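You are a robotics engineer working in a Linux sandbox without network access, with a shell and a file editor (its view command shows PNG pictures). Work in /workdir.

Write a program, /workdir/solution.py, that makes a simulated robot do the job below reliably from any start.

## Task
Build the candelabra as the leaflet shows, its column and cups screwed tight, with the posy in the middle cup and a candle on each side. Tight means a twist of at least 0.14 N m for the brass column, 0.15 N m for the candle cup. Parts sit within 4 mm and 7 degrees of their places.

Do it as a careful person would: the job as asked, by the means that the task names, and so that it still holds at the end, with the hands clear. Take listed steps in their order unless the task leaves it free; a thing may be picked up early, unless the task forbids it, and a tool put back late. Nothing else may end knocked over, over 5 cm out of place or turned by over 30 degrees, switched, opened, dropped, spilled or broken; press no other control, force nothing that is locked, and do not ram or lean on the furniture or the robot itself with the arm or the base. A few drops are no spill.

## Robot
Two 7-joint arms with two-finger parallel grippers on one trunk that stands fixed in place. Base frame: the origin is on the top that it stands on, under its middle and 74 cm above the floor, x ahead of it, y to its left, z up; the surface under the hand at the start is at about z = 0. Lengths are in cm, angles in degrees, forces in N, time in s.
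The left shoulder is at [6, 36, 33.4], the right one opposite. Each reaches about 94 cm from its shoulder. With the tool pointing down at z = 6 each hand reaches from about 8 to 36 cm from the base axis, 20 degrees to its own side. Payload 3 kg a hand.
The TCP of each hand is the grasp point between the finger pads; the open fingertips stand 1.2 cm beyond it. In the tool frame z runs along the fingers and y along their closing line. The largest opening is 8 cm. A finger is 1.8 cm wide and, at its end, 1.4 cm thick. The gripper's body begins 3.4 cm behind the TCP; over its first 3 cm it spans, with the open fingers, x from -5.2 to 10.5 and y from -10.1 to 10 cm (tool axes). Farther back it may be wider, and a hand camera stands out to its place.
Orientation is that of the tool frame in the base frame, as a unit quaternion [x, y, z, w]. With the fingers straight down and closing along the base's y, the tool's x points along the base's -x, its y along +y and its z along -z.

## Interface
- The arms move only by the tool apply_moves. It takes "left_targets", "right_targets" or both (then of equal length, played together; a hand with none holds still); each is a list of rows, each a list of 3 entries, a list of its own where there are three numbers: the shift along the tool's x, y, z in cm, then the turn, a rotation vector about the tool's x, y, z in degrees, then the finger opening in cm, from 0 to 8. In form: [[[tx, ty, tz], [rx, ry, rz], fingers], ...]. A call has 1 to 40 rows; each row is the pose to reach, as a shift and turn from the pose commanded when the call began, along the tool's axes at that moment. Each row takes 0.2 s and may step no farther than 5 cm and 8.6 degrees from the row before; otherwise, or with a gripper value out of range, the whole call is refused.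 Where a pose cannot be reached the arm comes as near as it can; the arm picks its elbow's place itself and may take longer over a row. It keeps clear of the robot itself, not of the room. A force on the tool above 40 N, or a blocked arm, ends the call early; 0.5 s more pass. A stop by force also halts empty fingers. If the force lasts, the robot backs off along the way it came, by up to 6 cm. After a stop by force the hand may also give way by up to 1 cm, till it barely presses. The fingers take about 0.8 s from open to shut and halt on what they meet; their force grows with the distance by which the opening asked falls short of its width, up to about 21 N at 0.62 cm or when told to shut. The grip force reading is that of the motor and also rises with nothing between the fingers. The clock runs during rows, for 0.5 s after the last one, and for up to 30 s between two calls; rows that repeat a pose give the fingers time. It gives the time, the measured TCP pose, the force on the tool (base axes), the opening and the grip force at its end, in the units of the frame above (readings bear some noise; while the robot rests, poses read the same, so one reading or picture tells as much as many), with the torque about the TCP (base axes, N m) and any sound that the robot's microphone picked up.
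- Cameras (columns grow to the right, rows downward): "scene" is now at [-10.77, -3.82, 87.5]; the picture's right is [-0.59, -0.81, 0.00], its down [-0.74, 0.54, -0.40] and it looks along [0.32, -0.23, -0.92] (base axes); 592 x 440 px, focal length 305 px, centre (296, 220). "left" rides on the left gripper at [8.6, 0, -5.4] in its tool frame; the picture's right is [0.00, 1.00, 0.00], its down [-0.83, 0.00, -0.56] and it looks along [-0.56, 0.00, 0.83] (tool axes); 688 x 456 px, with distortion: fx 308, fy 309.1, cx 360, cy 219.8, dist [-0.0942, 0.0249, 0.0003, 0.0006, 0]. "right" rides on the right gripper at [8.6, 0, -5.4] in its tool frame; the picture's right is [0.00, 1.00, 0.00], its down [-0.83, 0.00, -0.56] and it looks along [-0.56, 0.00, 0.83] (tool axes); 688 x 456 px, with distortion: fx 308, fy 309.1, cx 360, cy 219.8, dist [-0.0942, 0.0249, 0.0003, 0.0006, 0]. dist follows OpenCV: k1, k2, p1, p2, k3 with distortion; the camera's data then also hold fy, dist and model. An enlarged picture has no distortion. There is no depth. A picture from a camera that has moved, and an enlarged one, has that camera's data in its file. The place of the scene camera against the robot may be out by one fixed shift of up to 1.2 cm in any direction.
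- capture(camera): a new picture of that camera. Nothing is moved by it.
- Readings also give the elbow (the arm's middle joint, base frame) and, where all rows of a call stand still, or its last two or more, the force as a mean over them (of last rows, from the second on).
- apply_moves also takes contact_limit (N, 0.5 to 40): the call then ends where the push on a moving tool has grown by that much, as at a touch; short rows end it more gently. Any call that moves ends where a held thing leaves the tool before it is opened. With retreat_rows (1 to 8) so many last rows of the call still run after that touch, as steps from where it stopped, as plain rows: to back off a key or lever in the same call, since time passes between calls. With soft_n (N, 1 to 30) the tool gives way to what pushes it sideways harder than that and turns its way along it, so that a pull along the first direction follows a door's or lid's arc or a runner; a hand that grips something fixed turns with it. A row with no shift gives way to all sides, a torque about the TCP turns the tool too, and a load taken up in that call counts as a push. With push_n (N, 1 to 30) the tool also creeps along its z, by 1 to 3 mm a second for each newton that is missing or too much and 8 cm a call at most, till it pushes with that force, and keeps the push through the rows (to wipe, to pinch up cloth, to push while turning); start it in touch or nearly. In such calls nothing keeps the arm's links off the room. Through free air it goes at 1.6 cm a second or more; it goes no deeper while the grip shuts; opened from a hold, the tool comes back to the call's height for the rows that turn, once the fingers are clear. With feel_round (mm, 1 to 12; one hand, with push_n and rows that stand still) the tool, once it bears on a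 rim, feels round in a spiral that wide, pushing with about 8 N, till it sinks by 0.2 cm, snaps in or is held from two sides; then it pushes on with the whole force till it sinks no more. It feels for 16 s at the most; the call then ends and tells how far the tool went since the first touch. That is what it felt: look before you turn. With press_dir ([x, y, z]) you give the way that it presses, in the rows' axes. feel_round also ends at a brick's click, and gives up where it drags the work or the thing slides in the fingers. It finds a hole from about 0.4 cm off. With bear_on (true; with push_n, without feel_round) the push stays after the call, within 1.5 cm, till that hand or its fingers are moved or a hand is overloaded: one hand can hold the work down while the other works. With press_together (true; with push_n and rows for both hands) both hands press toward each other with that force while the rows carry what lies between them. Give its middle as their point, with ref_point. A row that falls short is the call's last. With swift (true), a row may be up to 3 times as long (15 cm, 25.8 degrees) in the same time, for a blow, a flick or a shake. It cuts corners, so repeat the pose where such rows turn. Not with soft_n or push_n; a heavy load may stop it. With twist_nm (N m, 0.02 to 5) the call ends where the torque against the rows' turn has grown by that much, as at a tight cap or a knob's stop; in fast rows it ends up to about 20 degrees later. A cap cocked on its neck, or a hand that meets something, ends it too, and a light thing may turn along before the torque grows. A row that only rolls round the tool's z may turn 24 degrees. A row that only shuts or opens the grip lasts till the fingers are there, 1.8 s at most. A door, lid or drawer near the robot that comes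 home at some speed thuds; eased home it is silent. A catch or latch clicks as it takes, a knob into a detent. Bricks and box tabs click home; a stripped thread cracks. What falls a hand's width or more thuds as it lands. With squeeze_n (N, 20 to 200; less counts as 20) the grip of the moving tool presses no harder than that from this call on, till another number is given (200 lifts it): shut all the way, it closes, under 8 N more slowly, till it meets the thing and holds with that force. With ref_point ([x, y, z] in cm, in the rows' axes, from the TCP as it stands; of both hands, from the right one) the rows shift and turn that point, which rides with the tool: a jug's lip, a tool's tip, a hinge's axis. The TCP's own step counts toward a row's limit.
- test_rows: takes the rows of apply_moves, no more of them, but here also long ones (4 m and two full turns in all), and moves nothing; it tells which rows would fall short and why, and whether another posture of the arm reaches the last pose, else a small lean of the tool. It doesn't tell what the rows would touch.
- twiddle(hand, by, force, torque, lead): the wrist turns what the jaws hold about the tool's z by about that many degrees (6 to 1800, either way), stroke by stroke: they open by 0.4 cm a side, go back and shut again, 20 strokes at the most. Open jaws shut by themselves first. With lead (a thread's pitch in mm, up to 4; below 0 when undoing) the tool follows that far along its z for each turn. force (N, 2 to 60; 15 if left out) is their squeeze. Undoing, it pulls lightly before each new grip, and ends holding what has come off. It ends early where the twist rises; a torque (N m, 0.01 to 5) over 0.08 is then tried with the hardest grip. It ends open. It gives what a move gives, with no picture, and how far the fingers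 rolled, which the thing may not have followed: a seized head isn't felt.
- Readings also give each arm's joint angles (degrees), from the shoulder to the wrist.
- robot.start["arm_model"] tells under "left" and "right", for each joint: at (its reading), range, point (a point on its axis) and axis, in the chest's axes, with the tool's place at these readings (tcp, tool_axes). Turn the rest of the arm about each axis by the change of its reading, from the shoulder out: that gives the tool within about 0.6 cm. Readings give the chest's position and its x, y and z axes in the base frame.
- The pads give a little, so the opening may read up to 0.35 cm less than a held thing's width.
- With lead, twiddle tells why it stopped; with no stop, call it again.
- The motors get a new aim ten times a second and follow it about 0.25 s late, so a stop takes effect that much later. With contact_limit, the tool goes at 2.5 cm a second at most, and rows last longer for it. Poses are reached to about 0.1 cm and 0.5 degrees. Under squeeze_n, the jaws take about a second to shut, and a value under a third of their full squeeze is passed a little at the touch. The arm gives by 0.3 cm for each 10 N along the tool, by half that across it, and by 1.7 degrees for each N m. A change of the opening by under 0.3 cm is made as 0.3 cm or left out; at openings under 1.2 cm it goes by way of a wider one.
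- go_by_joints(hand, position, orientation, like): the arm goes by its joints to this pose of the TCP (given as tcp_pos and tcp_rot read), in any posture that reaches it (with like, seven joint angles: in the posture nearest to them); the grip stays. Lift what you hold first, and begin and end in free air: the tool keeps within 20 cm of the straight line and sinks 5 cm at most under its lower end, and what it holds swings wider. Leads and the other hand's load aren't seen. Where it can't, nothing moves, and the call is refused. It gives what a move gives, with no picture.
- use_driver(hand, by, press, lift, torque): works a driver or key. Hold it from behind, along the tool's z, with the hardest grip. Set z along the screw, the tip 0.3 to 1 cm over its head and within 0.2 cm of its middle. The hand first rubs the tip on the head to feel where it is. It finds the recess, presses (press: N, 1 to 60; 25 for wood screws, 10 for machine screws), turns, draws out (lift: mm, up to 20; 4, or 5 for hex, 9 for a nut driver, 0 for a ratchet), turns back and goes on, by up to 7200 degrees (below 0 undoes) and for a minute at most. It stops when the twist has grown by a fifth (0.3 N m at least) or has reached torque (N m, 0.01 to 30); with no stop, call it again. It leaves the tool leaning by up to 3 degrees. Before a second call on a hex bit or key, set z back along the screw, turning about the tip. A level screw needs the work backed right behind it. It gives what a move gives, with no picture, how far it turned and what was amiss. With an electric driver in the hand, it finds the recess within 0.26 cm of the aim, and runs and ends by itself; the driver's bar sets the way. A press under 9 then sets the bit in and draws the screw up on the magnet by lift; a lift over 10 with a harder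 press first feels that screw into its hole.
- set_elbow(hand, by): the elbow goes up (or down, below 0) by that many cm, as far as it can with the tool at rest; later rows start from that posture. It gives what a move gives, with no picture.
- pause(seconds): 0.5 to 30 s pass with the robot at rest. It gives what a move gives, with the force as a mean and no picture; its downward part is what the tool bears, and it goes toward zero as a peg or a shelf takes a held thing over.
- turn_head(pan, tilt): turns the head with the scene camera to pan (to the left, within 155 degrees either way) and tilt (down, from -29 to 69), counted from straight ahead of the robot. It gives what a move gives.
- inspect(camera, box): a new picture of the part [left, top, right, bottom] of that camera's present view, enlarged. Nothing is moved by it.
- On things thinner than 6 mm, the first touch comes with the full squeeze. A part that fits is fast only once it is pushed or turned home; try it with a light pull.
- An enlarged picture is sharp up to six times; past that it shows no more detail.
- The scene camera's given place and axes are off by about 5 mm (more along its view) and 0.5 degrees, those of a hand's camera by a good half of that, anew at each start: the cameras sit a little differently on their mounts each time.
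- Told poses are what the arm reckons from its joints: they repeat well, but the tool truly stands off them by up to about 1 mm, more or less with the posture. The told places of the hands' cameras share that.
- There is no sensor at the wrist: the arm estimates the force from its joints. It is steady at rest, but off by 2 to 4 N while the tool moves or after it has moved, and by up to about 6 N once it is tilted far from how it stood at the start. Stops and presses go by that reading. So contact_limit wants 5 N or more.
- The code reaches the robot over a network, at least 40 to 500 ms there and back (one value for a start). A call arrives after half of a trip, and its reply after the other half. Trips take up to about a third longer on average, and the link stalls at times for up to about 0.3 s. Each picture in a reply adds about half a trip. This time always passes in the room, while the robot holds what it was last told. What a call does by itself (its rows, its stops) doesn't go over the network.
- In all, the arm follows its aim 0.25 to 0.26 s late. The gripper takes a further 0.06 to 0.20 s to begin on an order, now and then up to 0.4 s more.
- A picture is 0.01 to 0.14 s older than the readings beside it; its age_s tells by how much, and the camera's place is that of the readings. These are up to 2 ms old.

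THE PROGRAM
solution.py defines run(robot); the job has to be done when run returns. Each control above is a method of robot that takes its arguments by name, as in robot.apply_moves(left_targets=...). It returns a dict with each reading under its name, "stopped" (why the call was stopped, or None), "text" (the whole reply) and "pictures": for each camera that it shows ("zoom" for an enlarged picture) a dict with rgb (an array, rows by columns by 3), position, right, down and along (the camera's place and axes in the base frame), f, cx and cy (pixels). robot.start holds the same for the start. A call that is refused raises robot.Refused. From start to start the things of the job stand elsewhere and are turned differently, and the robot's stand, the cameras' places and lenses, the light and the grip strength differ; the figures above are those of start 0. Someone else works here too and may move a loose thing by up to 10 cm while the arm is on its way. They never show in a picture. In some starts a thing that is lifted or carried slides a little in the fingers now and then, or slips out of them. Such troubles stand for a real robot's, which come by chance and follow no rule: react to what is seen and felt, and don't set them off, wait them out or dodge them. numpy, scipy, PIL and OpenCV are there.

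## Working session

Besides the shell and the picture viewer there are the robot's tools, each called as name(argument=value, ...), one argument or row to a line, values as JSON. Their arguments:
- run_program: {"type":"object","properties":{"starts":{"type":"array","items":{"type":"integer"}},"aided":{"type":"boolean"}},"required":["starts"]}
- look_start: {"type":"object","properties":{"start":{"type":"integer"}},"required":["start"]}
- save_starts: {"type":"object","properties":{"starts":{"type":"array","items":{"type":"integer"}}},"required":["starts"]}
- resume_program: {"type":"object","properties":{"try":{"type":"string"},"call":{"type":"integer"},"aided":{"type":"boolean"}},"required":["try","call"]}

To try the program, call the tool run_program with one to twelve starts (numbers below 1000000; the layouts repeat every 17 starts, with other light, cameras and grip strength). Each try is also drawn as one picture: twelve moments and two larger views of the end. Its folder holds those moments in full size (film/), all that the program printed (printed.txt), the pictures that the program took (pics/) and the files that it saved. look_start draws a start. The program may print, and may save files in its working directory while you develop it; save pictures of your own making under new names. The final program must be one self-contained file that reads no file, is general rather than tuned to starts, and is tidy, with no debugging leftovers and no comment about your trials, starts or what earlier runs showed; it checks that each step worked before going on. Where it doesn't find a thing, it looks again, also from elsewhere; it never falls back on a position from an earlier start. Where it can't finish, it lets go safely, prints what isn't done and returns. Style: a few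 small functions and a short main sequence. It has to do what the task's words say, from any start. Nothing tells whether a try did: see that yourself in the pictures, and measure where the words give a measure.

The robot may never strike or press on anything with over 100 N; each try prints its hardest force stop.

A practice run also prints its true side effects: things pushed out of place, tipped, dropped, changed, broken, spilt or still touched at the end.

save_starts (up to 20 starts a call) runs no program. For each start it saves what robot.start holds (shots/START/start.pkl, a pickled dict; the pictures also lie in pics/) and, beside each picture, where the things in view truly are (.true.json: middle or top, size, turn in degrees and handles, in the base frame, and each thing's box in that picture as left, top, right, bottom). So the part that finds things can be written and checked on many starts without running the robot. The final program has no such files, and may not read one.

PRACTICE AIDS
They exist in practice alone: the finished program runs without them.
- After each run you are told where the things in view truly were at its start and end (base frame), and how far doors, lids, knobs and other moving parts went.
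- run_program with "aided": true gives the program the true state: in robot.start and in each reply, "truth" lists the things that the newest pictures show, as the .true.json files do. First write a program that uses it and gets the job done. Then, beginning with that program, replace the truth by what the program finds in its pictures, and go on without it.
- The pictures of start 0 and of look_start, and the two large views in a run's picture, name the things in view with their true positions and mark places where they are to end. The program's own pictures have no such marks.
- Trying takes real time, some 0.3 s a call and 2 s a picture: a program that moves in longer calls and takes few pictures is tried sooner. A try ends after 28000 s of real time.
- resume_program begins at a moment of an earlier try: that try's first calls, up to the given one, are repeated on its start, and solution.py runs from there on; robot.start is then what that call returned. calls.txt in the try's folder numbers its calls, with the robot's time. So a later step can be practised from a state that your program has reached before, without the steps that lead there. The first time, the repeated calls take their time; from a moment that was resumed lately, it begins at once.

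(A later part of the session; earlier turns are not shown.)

```bash
cd /workdir; cat src/i_scene.py src/h_find.py; ls runs/041_start118/pics | tail -12
```

```text
# ---------------------------------------------------------------- the work top

LEVELS = {FOOT: 0.0, COLUMN: BOSS_Z, BRANCH: BOSS_Z + COLUMN.height - PEG}
LEVELS[SEAT_TOP], LEVELS[DISH] = LEVELS[BRANCH], LEVELS[BRANCH] + SEAT_Z
LEVELS[CUP] = LEVELS[DISH] + 0.25
LEVELS[CANDLE] = LEVELS[POSY] = LEVELS[CUP] + CUP_FLOOR
LEFT, MIDDLE, RIGHT = -ARM_X, 0.0, ARM_X
STEPS = [(FOOT, MIDDLE), (COLUMN, MIDDLE), (BRANCH, MIDDLE), (DISH, MIDDLE), (DISH, LEFT), (DISH, RIGHT),
         (CUP, LEFT), (CUP, RIGHT), (CUP, MIDDLE), (POSY, MIDDLE), (CANDLE, LEFT), (CANDLE, RIGHT)]


@dataclass(eq=False)
class Scene:
    """What is known of the top. site: the candelabra's place, with x along the branch; built: its steps so far."""
    rig: Rig
    clutter: np.ndarray = None
    stands: list = ()
    loose: list = ()
    built: list = ()
    site: np.ndarray = None
    held: 'Move' = None  # the move whose thing is in a hand
    misses: tuple = ()  # the moves with which the present step has failed
    slack: tuple = ()  # the steps whose part is on its thread, but was not felt to get tight
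    paring: int = 0  # by how many cm the clutter is taken to be slimmer than it looks

    def place(self, step):
        return Thing(step[0], self.site @ shift(step[1], 0, LEVELS[step[0]]))

    def note(self, x, point):
        """Correct the site by a point that was seen on the upright line through the stud at x."""
        if x:
            self.site = self.site @ turn('z', bearing(carry(inv(self.site), point[None])[0] / x))
        else:
            self.site = shift(*(point - self.site[:3, 3])[:2]) @ self.site

    @property
    def due(self):
        return [step for step in STEPS if step not in self.built]

    @property
    def things(self):
        return [*self.stands, *self.loose, *map(self.place, self.built)]

    def obstacles(self, without=None):
        clutter = functools.reduce(lambda points, _: pared(points), range(self.paring), self.clutter)
        return np.vstack([FIXTURES, clutter] + [thing.cloud for thing in self.things if thing is not without])


def find_site(scene, hulls, pictures):
    """Find anew where the foot stands and how the branch is turned."""
    places = [scene.site] + [foot.pose for foot in find([FOOT], hulls, pictures, scene.stands)]
    fits = [refine(FOOT, place, pictures, [0.3, 0.3, 0, 0, 0, 0]) for place in places]
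    foot = max(fits, key=lambda fit: fit[1] * colour_share(Thing(FOOT, fit[0]), pictures))[0]
    scene.site = shift(*foot[:2, 3]) @ turn('z', bearing(scene.site[:, 0]))
    if (BRANCH, MIDDLE) in scene.built:
        sites = scene.site @ turn('z', np.arange(-90, 90, 2))
        scene.site = max(sites, key=lambda site: colour_share(Thing(BRANCH, site @ shift(z=LEVELS[BRANCH])), pictures))


def still_there(scene, step, pictures):
    """Whether a built part is seen in its place. Only what may come off easily is looked at."""
    holder = (CUP, step[1]) if step[0] is DISH else step
    if step[0] not in (CANDLE, POSY) and holder in scene.built and holder not in scene.slack:
        return True
    pose, quality = refine(step[0], scene.place(step).pose, pictures, [0.3, 0.3, 0.2, 2, 2, 0])
    share = colour_share(Thing(BLOOMS if step[0] is POSY else step[0], pose), pictures)
    trace('there', step[0].name, step[1], quality, share)
    return share > 0.55 and (quality > 0.52 or step[0] in (CANDLE, POSY))


def same(a, b):
    """Whether two sightings are of one thing at one place, whichever way round."""
    return a.shape is b.shape and norm(a.middle - b.middle) < 0.9 and abs(a.pose[:3, 2] @ b.pose[:3, 2]) > 0.98


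def tilt_to_fit(thing, pictures):
    """Give a lying thing its slant, where that fits the pictures far better than a level pose."""
    level = refine(thing.shape, thing.pose, pictures, [0.3, 0.3, 0.05, 0, 0, 3])[1]
    if level < 0.75:
        pose, quality = slanted(thing, pictures, 10)
        trace('slant', thing.shape.name, level, quality, Thing(thing.shape, pose).tilt)
        thing.pose = pose if quality > level + 0.15 else thing.pose


def survey(scene, height):
    """Look over the whole top and note where everything is. A close look counts for more, while it still agrees."""
    pictures = overview(scene.rig, height)
    hulls = colour_hulls(pictures)
    known, scene.stands, scene.loose = scene.loose, find(STANDS, hulls, pictures, []), []
    if scene.built:
        find_site(scene, hulls, pictures)
        scene.built = [step for step in scene.built if still_there(scene, step, pictures)]
        scene.slack = tuple(step for step in scene.slack if step in scene.built)
    wanted = [shape for shape, _ in scene.due]
    if scene.held:
        wanted.remove(scene.held.thing.shape)
    for askew, shape in itertools.product((False, True), dict.fromkeys(KIT)):
        missing = wanted.count(shape) - sum(thing.shape is shape for thing in scene.loose)
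        scene.loose += find([shape] * missing, hulls, pictures, scene.things, askew)
    for thing in scene.loose:
        if thing.shape is FOOT or thing.shape is not POSY and 45 < thing.tilt < 135:
            tilt_to_fit(thing, pictures)
    scene.loose = [next((old for old in known if old.close and same(old, thing)), thing) for thing in scene.loose]
    scene.clutter = clutter_in(pictures, scene.things)
    trace('survey', scene.rig.now['t'], [(t.shape.name, *t.middle.round(1).tolist(), round(t.tilt)) for t in scene.loose])


CELL = 0.4
FINE = (np.arange(-6, 54, CELL), np.arange(-76, 76, CELL), np.arange(CELL / 2, 13, CELL))
COARSE = (np.arange(-4, 70.0), np.arange(-86, 87.0), np.arange(0.5, 28))


def gather(pictures, maps, grid):
    """For each cell of the grid: the sum of the maps of the pictures that show it, and their number."""
    size = [len(axis) for axis in grid]
    total, count = np.zeros(size + [maps[0].shape[2]], np.float32), np.zeros(size, np.float32)
    for k, x in enumerate(grid[0]):
        cells = lattice([x], *grid[1:]).reshape(*size[1:], 3)
        for picture, image in zip(pictures, maps):
            u = picture.project(cells)
            shown = picture.shows(u)
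            total[k] += sample(image, u).reshape(total[k].shape) * shown[..., None]
            count[k] += shown
    return total, count


def colour_hulls(pictures):
    """For each colour: how far the pictures agree that a cell of the fine grid has it."""
    colours = ['brass', 'wax', 'tape', 'wood', 'flower']
    maps = [(255 * np.dstack([picture.likeness(colour) for colour in colours])).astype(np.uint8) for picture in pictures]
    total, count = gather(pictures, maps, FINE)
    return {colour: (total[..., k] / 255 / np.maximum(count, 1.3)) ** 2 for k, colour in enumerate(colours)}


def cell_of(points):
    index = np.round((points - [axis[0] for axis in FINE]) / CELL).astype(int)
    return tuple(np.moveaxis(index.clip(0, [len(axis) - 1 for axis in FINE]), -1, 0))


def climb(rate, pose, middle):
    """The best rated pose near the given one, shifted and turned any way about the middle."""
    for spread in np.repeat([1.0, 0.6, 0.3, 0.15], 3):
        x = RANDOM.normal(0, spread, (6, 250)) * (np.arange(250) > 0)
        turned = turn('x', 14 * x[3]) @ turn('y', 14 * x[4]) @ turn('z', 10 * x[5])
        tries = pose @ shift(*0.7 * x[:3] + middle[:, None]) @ turned @ shift(*-middle)
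        pose = tries[np.argmax(rate(tries))]
    return rate(pose), pose


def guesses(shape, rest, hulls, count, askew):
    """The poses at one kind of rest, or askew near it, that best match the hull of the shape's colour: (score, pose)."""
    random, hull, pose = np.random.default_rng(0), hulls[shape.colour], shape.rested(*rest)
    body = carry(pose, shape.cloud)
    box = random.uniform(body.min(0) - 1.2, body.max(0) + 1.2, (8000, 3))
    beside = cKDTree(body[:, :2]).query(box[:, :2])[0] > 0.45
    shell = box[beside & (cKDTree(body).query(box)[0] < 1.1) & (box[:, 2] > rest[1] + 0.2)]
    heart = body[np.argmin(norm(body - body.mean(0)))]
    body, shell, stem = (random.permutation(points)[:100] for points in (body, shell, carry(pose, shape.body)))

    def rate(moves):
        score = hull[cell_of(carry(moves, body))].mean(-1) - hull[cell_of(carry(moves, shell))].mean(-1)
        if shape is POSY:
            score *= 1 + 0.7 * hulls['tape'][cell_of(carry(moves, stem))].mean(-1)
        return score + askew * carry(moves, body)[..., 2].min(-1).clip(None, 0)

    strong = np.argwhere(hull[:, :, cell_of(heart)[2]] > 0.3)
    spots = np.column_stack([FINE[0][strong[:, 0]], FINE[1][strong[:, 1]], np.zeros(len(strong))])
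    spots = thinned(spots, 0.8 if len(spots) > 4000 else CELL / 2)
    upright = rest[0] % 180 == 0
    yaws = [0.0] if upright and shape.round else np.arange(0, 180 if upright else 360, 10 if shape.round else 4)
    turned = turn('z', yaws) @ shift(-heart[0], -heart[1])
    score, found = np.array([rate(shift(*spots.T) @ T) for T in turned]), []
    while len(found) < count and score.size and score.max() > 0.25 - 0.1 * askew:
        i, k = np.unravel_index(np.argmax(score), score.shape)
        move = shift(*spots[k]) @ turned[i]
        found.append(climb(rate, move, heart) if askew else (score[i, k], move))
        score[:, norm(spots - spots[k]) < max(2, np.ptp(body[:, 0]) / 3)] = 0
    return [(score, move @ pose) for score, move in found]


def colour_share(thing, pictures):
    """The share of the thing's outline that has its colour. Of the posy, some of the tape has to show."""
    points, values = carry(thing.pose, thing.shape.body[::7]), [[0.0]]
    colour, weight = ('tape', 2.5) if thing.shape is POSY else (thing.shape.colour, 1.0)
    for picture in pictures:
        u, blooms = picture.project(points), picture.paint([carry(thing.pose, piece) for piece in thing.shape.blooms])
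        values.append(lookup(picture.likeness(colour), u)[picture.shows(u) & (lookup(blooms, u) == 0)])
    return min(weight * np.concatenate(values).mean(), 1.0)


def unlikely(thing, rest, known):
    """A forfeit for a rest that doesn't agree with what lies under the thing, or that is rare."""
    under = [other.shape.height for other in known if other.shape in STANDS
             and (abs(carry(inv(other.pose), thing.middle[None])) < other.shape.cloud.max(0))[0, :2].all()]
    agrees = 0 < rest[1] <= under[0] + 0.85 if under else rest[1] == 0
    return 0.2 * (not agrees) + 0.08 * (rest[0] == 180) + 0.2 * (thing.shape is DISH and rest[1] == 0.8)


def either_way(thing):
    """The thing's pose, and for a lying one that looks much the same from both ends, the reverse."""
    alike = thing.shape in (COLUMN, CUP, CANDLE) and 45 < thing.tilt < 135
    return [about(shift(*thing.middle), way) @ thing.pose for way in [0, 180][:1 + alike]]


def candidates(shape, count, hulls, pictures, known, askew):
    """Things of the shape that may be there, fitted to the pictures: (merit, thing)."""
    rests = [(tilt, 1.2) for tilt in {tilt for tilt, _ in shape.rests}] if askew else shape.rests
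    rough = [(score - (0.25 if askew else unlikely(Thing(shape, pose), rest, known)), pose)
             for rest in rests for score, pose in guesses(shape, rest, hulls, count + 3, askew)]
    spread = [0.3, 0.3, 0.4, 6, 6, 4] if askew else [0.3, 0.3, 0.05, 0, 0, 3]
    for score, pose in sorted(rough, key=lambda guess: -guess[0])[:3 + 3 * count]:
        fits = [refine(shape, twin, pictures, spread) for twin in either_way(Thing(shape, pose))]
        pose, quality = max(fits, key=lambda fit: fit[1])
        yield 0.7 * quality * colour_share(Thing(shape, pose), pictures) + 0.6 * score, Thing(shape, pose)


def find(wanted, hulls, pictures, known, askew=False):
    """The wanted shapes, as far as they are seen clear of the known things."""
    fitted = [fit for shape in dict.fromkeys(wanted)
              for fit in candidates(shape, wanted.count(shape), hulls, pictures, known, askew)]
    found, wanted = [], list(wanted)
    for merit, thing in sorted(fitted, key=lambda fit: -fit[0]):
        thing.merit = merit  # DEV
        ALL.append(thing)  # DEV
        rivals = [other.cloud for other in known + found if other.shape.colour == thing.shape.colour]
        shared = rivals and np.mean(cKDTree(np.vstack(rivals)).query(thing.cloud[::5])[0] < 0.5) > 0.2
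        if merit > (0.42 if thing.shape is POSY else 0.55) - 0.05 * askew and thing.shape in wanted and not shared:
            found.append(thing)
            wanted.remove(thing.shape)
            hulls[thing.shape.colour][cell_of(thing.cloud)] = 0
    return found


def unexplained(picture, things):
    """The pixels that show neither the work top, the floor behind the robot, nor one of the things."""
    plain = picture.likeness('table')
    for thing in things:
        inside = cv2.dilate(picture.paint(thing.pieces), np.ones((7, 7))) > 0
        own = 1.0 if thing.shape is POSY else 1 - picture.likeness('flower')
        plain = np.maximum(plain, inside * own)
    behind = picture.on_level(lattice(*map(np.arange, plain.shape))[:, ::-1], 0)[:, 0] < -4
    return cv2.medianBlur(((plain < 0.4) & ~behind.reshape(plain.shape)).astype(np.uint8), 5).astype(np.float32)


def clutter_in(pictures, things):
    """Points of whatever else stands on the top: the cells that no picture sees through."""
    plain, views = gather(pictures, [1 - unexplained(picture, things)[..., None] for picture in pictures], COARSE)
    free, cells = plain[..., 0] > 0.5, lattice(*COARSE)
    apart = cKDTree(np.vstack([thing.cloud for thing in things])).query(cells, distance_upper_bound=2)[0] > 1.2
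    apart &= (norm(cells[:, :2] - [2, 0]) > 8) & (norm(abs(cells[:, :2]) - [6, 36]) > 13)
    solid = ~free & apart.reshape(free.shape) & (COARSE[2] < ceiling(~free[..., 0] & (views[..., 0] > 0))[..., None])
    solid[..., 0] &= ndimage.binary_opening(solid[..., 0] & (views[..., 0] > 0), np.ones((2, 2)))
    for level in range(1, solid.shape[2]):
        below = solid[..., level - 1]
        solid[..., level] &= (views[..., level] > 2) | below | ndimage.binary_dilation(below) & (views[..., level] > 0)
    lumps = ndimage.label(solid)[0]
    solid &= np.bincount(lumps.ravel())[lumps] > 8
    return skin((solid * (COARSE[2] + 0.5)).max(2))


def skin(heights):
    """The cells of the coarse grid on the surface of a map of heights."""
    solid = COARSE[2] < heights[..., None]
    return lattice(*COARSE)[(solid & ~ndimage.binary_erosion(solid)).ravel()]


def pared(clutter):
    """The clutter less a cm all round, as the pictures make it out wider than it is. Slim things keep their size."""
    heights = np.zeros((len(COARSE[0]), len(COARSE[1])))
    np.maximum.at(heights, tuple((clutter[:, :2] - [COARSE[0][0], COARSE[1][0]]).astype(int).T), clutter[:, 2] + 0.5)
    core = ndimage.grey_erosion(heights, size=3)
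    return skin(np.where(heights > ndimage.grey_dilation(core, size=5) + 2, heights, core))


def ceiling(footprints):
    """How high things can be: only the wide leaflets are tall, and they lean back from their front edges."""
    wide = ndimage.binary_opening(footprints, np.ones((15, 15)))
    front = ndimage.minimum_filter1d(np.where(wide.any(0), wide.argmax(0), 99), 7)
    behind = np.arange(len(wide))[:, None] - front
    return np.where(behind < -6, 19, 2 * behind + 1.5)


ALL = []  # DEV
965_zoom.json
965_zoom.png
972_zoom.json
972_zoom.png
974_zoom.json
974_zoom.png
975_zoom.json
975_zoom.png
981_zoom.json
981_zoom.png
985_zoom.json
985_zoom.png
```

```bash
cd /workdir; cat src/k_work.py src/z_main.py
```

```text
# ---------------------------------------------------------------- handling the parts

SUPPORTS = {COLUMN: FOOT, BRANCH: COLUMN, DISH: SEAT_TOP, CUP: DISH, CANDLE: CUP, POSY: CUP}
TIPS = {COLUMN: BOSS, CUP: STUD}  # what a screwed part is aimed at
RUNS = {COLUMN: 0.53, CUP: 0.4}  # how far their threads run
TURNS = {COLUMN: 1335, CUP: 1350}  # how many degrees they run freely after the first stroke
NIP = 20
PRESSES = {COLUMN: 0.35, CUP: 0.03}  # pressed down, the foot holds still against the column's twist


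def around(thing, margin):
    return np.vstack([thing.cloud + margin, thing.cloud - margin])


def play_of(thing, wider):
    """How far a part of the candelabra may be out: the branch is loose in the column, and so is all that it bears."""
    return [0.3 * wider] * 2 + ([0.3, 2, 2, 0] if thing.middle[2] > LEVELS[BRANCH] else [0.15, 0.3, 0.3, 0])


def sight(arm, thing):
    """The pose of a part of the candelabra from a close picture, or else from a wider one."""
    for wider in (1, 2.5):
        picture = arm.picture(around(thing, 1.2 * wider))
        pose, quality = search(thing.shape, thing.pose, [picture], play_of(thing, wider))
        share = colour_share(Thing(thing.shape, pose), [picture])
        trace('sight', thing.shape, thing.pose, pose, quality, share, [picture])
        if quality > 0.35 and share > 0.4:
            return pose
    raise Failed(f'the {thing.shape.name} is not in its place')


def track(arm, part):
    """The pose of a part between the open fingers; a poor fit leaves it as it was."""
    picture = arm.picture(around(part, 1.2))
    pose, quality = refine(part.shape, part.pose, [picture], play_of(part, 1))
    trace('sight', part.shape, part.pose, pose, quality, 0, [picture])
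    return pose if quality > 0.45 else part.pose


def travel(scene, arm, q):
    """Bring the arm to the posture, once the other one has made room; it may have to make room for that first."""
    obstacles, spot = scene.obstacles(), arm.chain.frames(q)[2][:3, 3]
    try:
        rest(arm.other, obstacles, spot)
    except Failed:
        rest(arm, obstacles)
        rest(arm.other, obstacles, spot)
    go(arm, q, obstacles)


def ease_to(arm, pose):
    """Go gently to the pose; tells whether the tool got there. As the force is only estimated, it tries twice."""
    for _ in range(2):
        arm.line(pose, pace=0.5, contact_limit=9)
        if arm.is_at(pose, 0.3):
            return True
        trace('eased', between(arm.measured, pose), arm.reading('wrist_force'), arm.rig.now['stopped'])
    return False


def other_fits(thing, picture):
    """Fits for a thing that does not rest as it seemed to from afar: it may lean, and a small one may lie any way."""
    shape = thing.shape
    pose, quality = slanted(thing, [picture], 120)
    yield pose, quality - 0.08
    for rest in shape.rests if shape in (DISH, CUP) else ():
        for heading in HEADINGS if rest[0] % 180 else [0]:
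            start = shift(*thing.middle[:2]) @ turn('z', heading) @ shape.rested(*rest)
            yield refine(shape, start, [picture], [0.3, 0.3, 0.06, 0, 0, 6])


def look_again(arm, thing, least_quality=0.35):
    """The pose of a loose thing, from close by. It may stand on another level, or lie the other way round."""
    picture, dip = arm.picture(around(thing, 1.5)), 1.5 * (thing.shape is POSY)
    levels = [0.0] + [z for z in (-0.8, 0.8) if thing.shape in (DISH, CUP) and thing.cloud[:, 2].min() + z > -0.3]
    fits = [search(thing.shape, shift(z=z) @ pose, [picture], [0.3, 0.3, 0.06, dip, dip, 3])
            for z in levels for pose in either_way(thing)]
    if thing.shape is not POSY and max(quality for _, quality in fits) < 0.7:
        fits += [fit for fit in other_fits(thing, picture) if fit[1] > 0.68]
    pose, quality = max(fits, key=lambda fit: fit[1] + 0.05 * (fit is fits[0]))
    share = colour_share(Thing(thing.shape, pose), [picture])
    trace('look', thing.shape, thing.pose, pose, quality, share, [picture])
    if quality > least_quality and share > 0.5:
        return pose
    if thing.shape is POSY and colour_share(Thing(BLOOMS, thing.pose), [picture]) > 0.7:
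        return thing.pose
    raise Failed(f'the {thing.shape.name} is not where it was seen')


def take(scene, move):
    """Take the move's thing; tells whether it lay near enough to where the plan had it."""
    arm, thing, plan = move.arm, move.thing, move.take
    travel(scene, arm, plan.joints[2])
    arm.grip(plan.opening)
    before, thing.close = thing.pose, False
    thing.pose, thing.close = look_again(arm, thing), True
    poses = thing.pose @ inv(before) @ plan.poses
    if norm(between(plan.poses[0], poses[0])[3:]) > 15 or Space(arm, scene.obstacles()).hand_ease(poses).min() < 0:
        return False
    arm.line(poses[2])
    if ease_to(arm, poses[0]):
        arm.grip(0, squeeze_n=200)
    trace('gap', arm.gap, move.grip.width)
    if not -0.8 < arm.gap - move.grip.width < 0.5:
        arm.grip(plan.opening)
        arm.line(poses[2])
        raise Failed(f'the {thing.shape.name} could not be gripped')
    arm.load, scene.held = Thing(thing.shape, inv(move.grip.pose)), move
    scene.loose.remove(thing)
    if arm.line(poses[3], pace=0.7):
        raise Failed(f'the {thing.shape.name} could not be lifted')
    return True


def shove(scene, move):
    """Push the move's thing along the top."""
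    arm, thing, plan = move.arm, move.thing, move.take
    travel(scene, arm, plan.joints[3])
    before, thing.pose = thing.middle, look_again(arm, thing, 0.0)
    end, start, _, above = shift(*thing.middle - before) @ plan.poses
    arm.grip(0)
    if ease_to(arm, start):
        arm.line(end, pace=0.25, contact_limit=10)
        thing.pose = move.outcome.pose
        arm.line(start, pace=1.0)
    arm.line(above)
    arm.grip(4)
    scene.misses = ()


def fit_load(load, tool, picture):
    """The load's pose in the tool frame. The farther it seems to have slid, the better that has to show."""
    def fitted(start):
        pose, quality = refine(load.shape, tool @ start, [picture], [0.25, 0.02, 0.25, 0.5, 3, 0.5], tool)
        slid = norm(Thing(load.shape, inv(tool) @ pose).middle - load.middle)
        return quality - 0.03 * slid, quality > 0.4 + 0.2 * min(slid, 1.2), inv(tool) @ pose

    slides = [0, -0.8, -1.6, -2.4, 0.8] if load.shape in (COLUMN, CANDLE, POSY) else [0]
    fits = [fitted(load.pose @ shift(z=slide)) for slide in slides]
    if load.shape is not POSY and max(fit[0] for fit in fits) < 0.62:
        x, z, tilt = lattice([-0.6, 0, 0.6], [-0.5, 0, 0.5, 1.0], [-14, -7, 0, 7, 14]).T
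        fits += map(fitted, shift(x, 0, z) @ turn('y', tilt) @ load.pose)
    _, plain, pose = max(fits, key=lambda fit: fit[0] + 0.05 * (fit is fits[0]))
    trace('load', load.shape, tool @ load.pose, tool @ pose, _, plain, [picture])
    return pose if plain else load.pose


def see_load(arm):
    """Measure how the load sits in the fingers."""
    held = Thing(arm.load.shape, arm.pose @ arm.load.pose)
    sunk = held.cloud - 2.4 * UP * (held.shape in (COLUMN, CANDLE, POSY))
    picture = arm.picture(np.vstack([around(held, 1.0), sunk]))
    picture.covered[:] = 0
    if arm.gap < 0.8:
        raise Failed(f'the {held.shape.name} was lost')
    arm.load.pose = fit_load(arm.load, arm.pose, picture)


def best_view(scene, arm, pose, thing):
    """The tool's pose, near the given one, from which the thing shows best past the fingers and their load."""
    steps = lattice(np.arange(-8, 9, 4.0), np.arange(-8, 9, 4.0))
    poses, space = shift(*steps.T) @ pose, Space(arm, scene.obstacles(), margin=0.3)
    q, miss = arm.chain.follow(np.tile(arm.joints, (len(poses), 1)), poses)
    view = arm.view(arm.lens, pose)
    top = thing.cloud[thing.cloud[:, 2] > thing.cloud[:, 2].max() - 2]
    shown = view.shows(view.project(top - np.insert(steps, 2, 0, axis=1)[:, None]), 25).mean(1)
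    halfway = space.hand_ease(shift(*steps.T / 2) @ pose)
    free = (np.minimum(space.ease(q), halfway) >= 1) & (miss < 0.1) | (norm(steps) == 0)
    return poses[np.argmax(np.where(free, shown.clip(0, 0.7) - 0.02 * norm(steps), -1))]


def hover(arm, place):
    """The tool's pose that has the load over the place."""
    return shift(z=RISE + ENTRIES[arm.load.shape]) @ place @ inv(arm.load.pose)


def find_place(scene, move):
    """Look, with the part in hand, at what it goes on; gives the pose that the part is to have there."""
    arm, (shape, x) = move.arm, move.step
    place = move.leave.poses[0] @ inv(move.grip.pose)
    if shape is FOOT:
        return place
    support = scene.place((SUPPORTS[shape], x))
    for wider in (1, 2.5, 1):
        pictures = []
        for roll in sorted({ROLLS.get(shape, 0), -ROLLS.get(shape, 0)}):
            arm.line(best_view(scene, arm, hover(arm, place @ turn('z', roll)), support))
            pictures.append(arm.picture(around(support, 1.4 * wider)))
        pose, quality = search(support.shape, support.pose, pictures, play_of(support, wider))
        trace('support', support.shape, support.pose, pose, quality, 0, pictures)
        if quality > 0.58 and wider == 1:
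            break
        if quality > 0.45 and wider > 1:
            support.pose = pose
    if quality < 0.42:
        raise Failed(f'the {support.shape.name} is not where it was seen')
    if shape in TIPS:
        before = pose  # DEV
        pose, quality = refine(TIPS[shape], pose, pictures, [0.07, 0.07, 0.04, 0, 0, 0], reach=0.25)
        trace('tip', (pose - before)[:3, 3], quality)
    top = (pose @ shift(z=TIPS.get(shape, support.shape).height))[:3, 3]
    scene.note(x, top)
    return shift(*top - ENTRIES[shape] * UP - place[:3, 3]) @ place


def lower(arm, place, entry, level):
    """Lower the load to a little under the level above its place; gives how far short of the level it stopped."""
    goal = shift(z=level) @ place @ inv(arm.load.pose)
    clear = entry - level + 0.5
    arm.line(shift(z=max(clear, arm.pose[2, 3] - goal[2, 3] - 1)) @ goal, pace=1.5)
    arm.line(shift(z=clear) @ goal, pace=1.0)
    for _ in range(2):
        arm.line(shift(z=-0.15 if level else -0.3 - 0.2 * entry) @ goal, pace=0.1, contact_limit=6)
        short = arm.measured[2, 3] - goal[2, 3]
        trace('lowered', short, arm.reading('wrist_force'), arm.rig.now['stopped'])
        if short < 0.1:
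            break
    return short


def feel_in(arm, place):
    """Feel round for the hole and push the load home; gives how high above the place it ends."""
    arm.play([np.zeros(6)] * 2, push_n=9, feel_round=4, press_dir=(-arm.aim[2, :3]).tolist())
    trace('felt', (arm.measured @ arm.load.pose - place)[:3, 3], arm.rig.now['stopped'])
    return (arm.measured @ arm.load.pose - place)[2, 3]


def slip_on(arm, place):
    """Put the load over its stud or into its socket; tells whether it went home."""
    entry = ENTRIES[arm.load.shape]
    short = lower(arm, place, entry, 0.0)
    if short > 0.35 and entry >= PEG:
        short = feel_in(arm, place)
    return short < 0.35


def start_thread(arm, place):
    """Set the load on its stud with a first stroke; tells whether the stud is in it."""
    shape, shares = arm.load.shape, np.linspace(0, 1, 13)[1:]
    run, roll = RUNS[shape], ROLLS[shape]
    if lower(arm, place @ turn('z', roll), ENTRIES[shape], run) > 0.6:
        return False
    arm.through([shift(z=-0.06 * t) @ about(place, -2 * roll * t) @ arm.aim for t in shares])
    seat = shift(z=LEVELS[shape] - LEVELS[SUPPORTS[shape]])
    try:
        home = sight(arm, Thing(SUPPORTS[shape], place @ inv(seat))) @ seat
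    except Failed:
        home = place
    offset = (inv(home) @ arm.pose @ arm.load.pose)[:3, 3]
    trace('on stud', offset, (arm.pose @ arm.load.pose - place)[:3, 3])
    if offset[2] < (run + ENTRIES[shape]) / 2 + 0.03 and norm(offset[:2]) < 0.35:
        return True
    arm.through([about(place, 2 * roll * t) @ arm.aim for t in shares])
    return False


def stroke(arm, grip, part, degrees, **options):
    """Grip the part, turn it clockwise and let go; gives how far it turned and the twist that it took."""
    start = part.pose @ grip.pose
    back = between(arm.aim, start)
    roll = back * [0, 0, 0, 0, 0, 1]
    arm.play([*np.linspace(0, roll, 2 + int(abs(back[5]) / 23.5))[1:], (roll + back) / 2, back])
    arm.grip(0, squeeze_n=28)
    if arm.gap < grip.width - 0.8:
        raise Failed(f'the {part.shape.name} has come off')
    shares = (0.1, 0.3, 0.55, 0.8, 0.95, 1)
    arm.play([(0, 0, PRESSES[part.shape] * min(5 * t, 1), 0, 0, degrees * t) for t in shares], **options)
    turned, wound = between(start, arm.measured)[5], arm.reading('ft_torque')[2]
    force = arm.reading('wrist_force')  # DEV
    arm.grip(grip.width + 0.8)
    trace('stroke', round(turned, 1), 'twist', wound - arm.reading('ft_torque')[2], 'F', force - arm.reading('wrist_force'),
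          part.pose[:3, 3], round(part.tilt, 1), 'spring', between(start, arm.measured)[5] - turned, 'abs', wound)
    return turned, wound - arm.reading('ft_torque')[2]


def screw(scene, arm, grip, part):
    """Run the part down in long strokes and nip it up in short ones; tells whether it got tight.

    The squeeze is such that the fingers slip at a twist somewhat over the one asked. Single readings of the twist are
    noisy, so they are summed. In the nips the fingers close across the branch, which keeps it from swinging away.
    """
    roll, run, total, felt = ROLLS[part.shape], TURNS[part.shape], 0.0, 0.0
    across = (bearing((inv(part.pose) @ scene.site)[:3, 0]) + roll + 90) % 180 - 90 - roll
    nip = turn('z', np.clip(across + NIP / 2, NIP - 2 * roll, 0))
    for _ in range(42):
        if run - total < NIP or felt > 0.12:
            turned, twist = stroke(arm, grip, Thing(part.shape, part.pose @ nip), NIP)
        else:
            turned, twist = stroke(arm, grip, part, min(2 * roll, run - total))
        total, felt = total + turned, max(felt + twist - 0.07, 0)
        if felt > 0.4 and total > 0.8 * run:
            return True
        part.pose = track(arm, part)
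    return False


def release(scene, arm, opening):
    arm.grip(opening)
    arm.load = scene.held = None


def let_go(scene, arm, opening):
    """Open the fingers and draw them back."""
    release(scene, arm, opening)
    arm.line(arm.aim @ shift(z=-HOVER), pace=1.5)


def put_down(scene, move):
    """Put the load on the bare top. One that has turned in the fingers is righted only if the hand has room for that."""
    arm, shape = move.arm, move.thing.shape
    travel(scene, arm, move.leave.joints[3])
    see_load(arm)
    tool = shift(z=-BY_TOUCH) @ move.leave.poses[0]
    place, askew = tool @ inv(move.grip.pose), Thing(shape, tool @ arm.load.pose)
    if Space(arm, scene.obstacles(), arm.gap).hand_ease(shift(z=0.2) @ place @ inv(arm.load.pose)) < 0:
        place = shift(z=Thing(shape, place).cloud[:, 2].min() - askew.cloud[:, 2].min()) @ askew.pose
    if lower(arm, place, 0.0, 0.0) > 0.8:
        arm.line(move.leave.poses[3])
        raise Failed(f'the {shape.name} could not be put down')
    let_go(scene, arm, move.leave.opening)
    scene.loose.append(move.outcome)


def steady(scene, arm, cup, plan):
    """Put the fingers loosely round an outer cup, so that the branch can't turn."""
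    travel(scene, arm, plan.joints[2])
    arm.grip(plan.opening)
    seen = Thing(CUP, sight(arm, Thing(SCONCE, cup.pose))).middle
    poses = shift(*seen - cup.middle) @ plan.poses
    scene.note(carry(inv(scene.site), seen[None])[0, 0], seen)
    arm.line(poses[2])
    if not ease_to(arm, poses[0]):
        arm.line(poses[2])
        raise Failed('the branch could not be steadied')
    arm.grip(3.15)


def turn_branch(scene, degrees):
    """Give the branch another heading. Once it is in the column, it is led round by an outer cup."""
    trace('turn', degrees)
    if (BRANCH, MIDDLE) in scene.built:
        arm, cup, plan = lead(scene, degrees)
        steady(scene, arm, cup, plan)
        arc = [about(scene.site, share * degrees) @ arm.aim for share in np.linspace(0, 1, 25)[1:]]
        stop = arm.through(arc, contact_limit=12)
        let_go(scene, arm, plan.opening)
        if stop:
            raise Failed('the branch could not be turned')
    scene.site = turned(scene, degrees).site


def set_on(scene, move):
    """Bring the load to its place; gives the place. After two misses it aims a little to each side."""
    arm, shape = move.arm, move.step[0]
    see_load(arm)
    for aside, way in [(0, 0)] * 2 + [(0.2, way) for way in (90, 270, 30, 210, 150, 330)]:
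        place = find_place(scene, move)
        place = shift(*aside * turn('z', bearing(arm.aim[:, 1]) + way)[:3, 0]) @ place
        see_load(arm)
        if (start_thread if shape in RUNS else slip_on)(arm, place):
            return place
        arm.line(shift(z=ENTRIES[shape] + 1) @ arm.aim, pace=0.5)
        arm.line(hover(arm, place))
    raise Failed(f'the {shape.name} does not go into its place')


def fit(scene, move):
    """Make the load a part of the candelabra."""
    arm, step = move.arm, move.step
    if move.leave.steadying:
        steady(scene, arm.other, *move.leave.steadying)
        go(arm, move.leave.joints[3], scene.obstacles())
    else:
        travel(scene, arm, move.leave.joints[3])
    part = Thing(step[0], set_on(scene, move))
    if part.shape in RUNS:
        release(scene, arm, move.grip.width + 0.8)
        part.pose = shift(z=RUNS[part.shape] / 2) @ part.pose @ turn('z', ROLLS[part.shape])
        part.pose = track(arm, part)
        scene.slack += (step,)
    scene.built = [*scene.built, step]
    if part.shape in RUNS and screw(scene, arm, move.grip, part):
        scene.slack = scene.slack[:-1]
    let_go(scene, arm, move.leave.opening)
    seen = sight(arm, part)
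    if part.shape not in (CANDLE, POSY):
        scene.note(step[1], seen[:3, 3])
    if move.leave.steadying:
        rest(arm, scene.obstacles())
        let_go(scene, arm.other, move.leave.opening)


def carry_out(scene, move):
    trace('move', move)
    purpose = 'fitting' if move.step else 'moving' if move.grip else 'pushing'
    print(f'{scene.rig.now["t"]:.0f} s: {purpose} the {move.thing.shape.name} with the {move.arm.name} hand')
    if not move.grip:
        shove(scene, move)
    elif scene.held or take(scene, move):
        (fit if move.step else put_down)(scene, move)


# ---------------------------------------------------------------- the job

MOST_SETBACKS = 9


def wake(scene):
    """Raise the hands, calibrate their cameras and bring the arms to rest."""
    for arm in scene.rig.arms:
        arm.line(shift(z=max(42 - arm.aim[2, 3], 0)) @ arm.aim)
        arm.calibrate()
    for arm in sorted(scene.rig.arms, key=lambda arm: arm.side * arm.aim[1, 3]):
        rest(arm, UNSEEN)


def withdraw(scene):
    """Forget a load that is no longer in the fingers, and bring both arms to rest."""
    for arm in sorted(scene.rig.arms, key=lambda arm: arm.aim[2, 3]):
        if arm.load:
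            arm.grip(0)
        if arm.load and arm.gap < 0.8:
            arm.load = scene.held = None
        if not arm.load:
            arm.grip(max(arm.gap, 4))
        if scene.clutter is not None:
            rest(arm, scene.obstacles())


def take_stock(scene, setbacks):
    """Look over the top. A bare foot is sited anew if it has moved, or if the column has failed to go on it twice."""
    before = scene.site
    withdraw(scene)
    survey(scene, 50 - 3 * (setbacks % 3))
    shaky = bool(scene.held) and [miss.step for miss in scene.misses[-2:]] == [(COLUMN, MIDDLE)] * 2
    if len(scene.built) == 1 and (shaky or norm(before[:3, 3] - scene.site[:3, 3]) > 2):
        scene.loose, scene.built = [*scene.loose, scene.place(STEPS[0])], []
    if not scene.built and not (scene.held and scene.held.thing.shape is FOOT):
        choose_site(scene, shaky)


def build(scene):
    """Plan and make one move after another; after each setback and at the end, look over the top anew.

    Where the moves get no nearer to the next step, the branch may have to point another way.
    """
    setbacks, idle, known = 0, 0, False
    for _ in range(45):
        move, built = None, len(scene.built)
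        try:
            if not known or not scene.due:
                take_stock(scene, setbacks)
            if not scene.due:
                return
            known = True
            checkpoint(scene)  # DEV
            force_turn(scene)  # DEV
            if idle > 1 and len(scene.built) > 1 and not scene.held:
                idle, degrees = -1, better_turn(scene)
                if degrees:
                    turn_branch(scene, degrees)
            move = next_move(scene)
            carry_out(scene, move)
        except (Failed, ValueError, LookupError) as why:
            print('Setback:', why)
            trace_error(why)  # DEV
            setbacks, known = setbacks + 1, False
            scene.misses += (move,) if move else ()
        scene.misses, idle = ((), 0) if len(scene.built) > built else (scene.misses, idle + 1)
        if setbacks > MOST_SETBACKS:
            return


def empty_hands(scene):
    """Put down what is still in a hand."""
    if scene.held and scene.held.arm.gap > 0.8:
        carry_out(scene, lay_aside(scene))


def report(scene):
    faults = [f'a {shape.name} is not in place' for shape, _ in scene.due]
    faults += [f'a {shape.name} was not felt to get tight' for shape, _ in scene.slack]
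    print('Not done: ' + '; '.join(faults) if faults else 'The candelabra is built.')


def run(robot):
    scene = Scene(Rig(robot))
    for phase in (wake, build, empty_hands, withdraw):
        try:
            phase(scene)
        except Failed as why:
            print('Setback:', why)
    report(scene)
```

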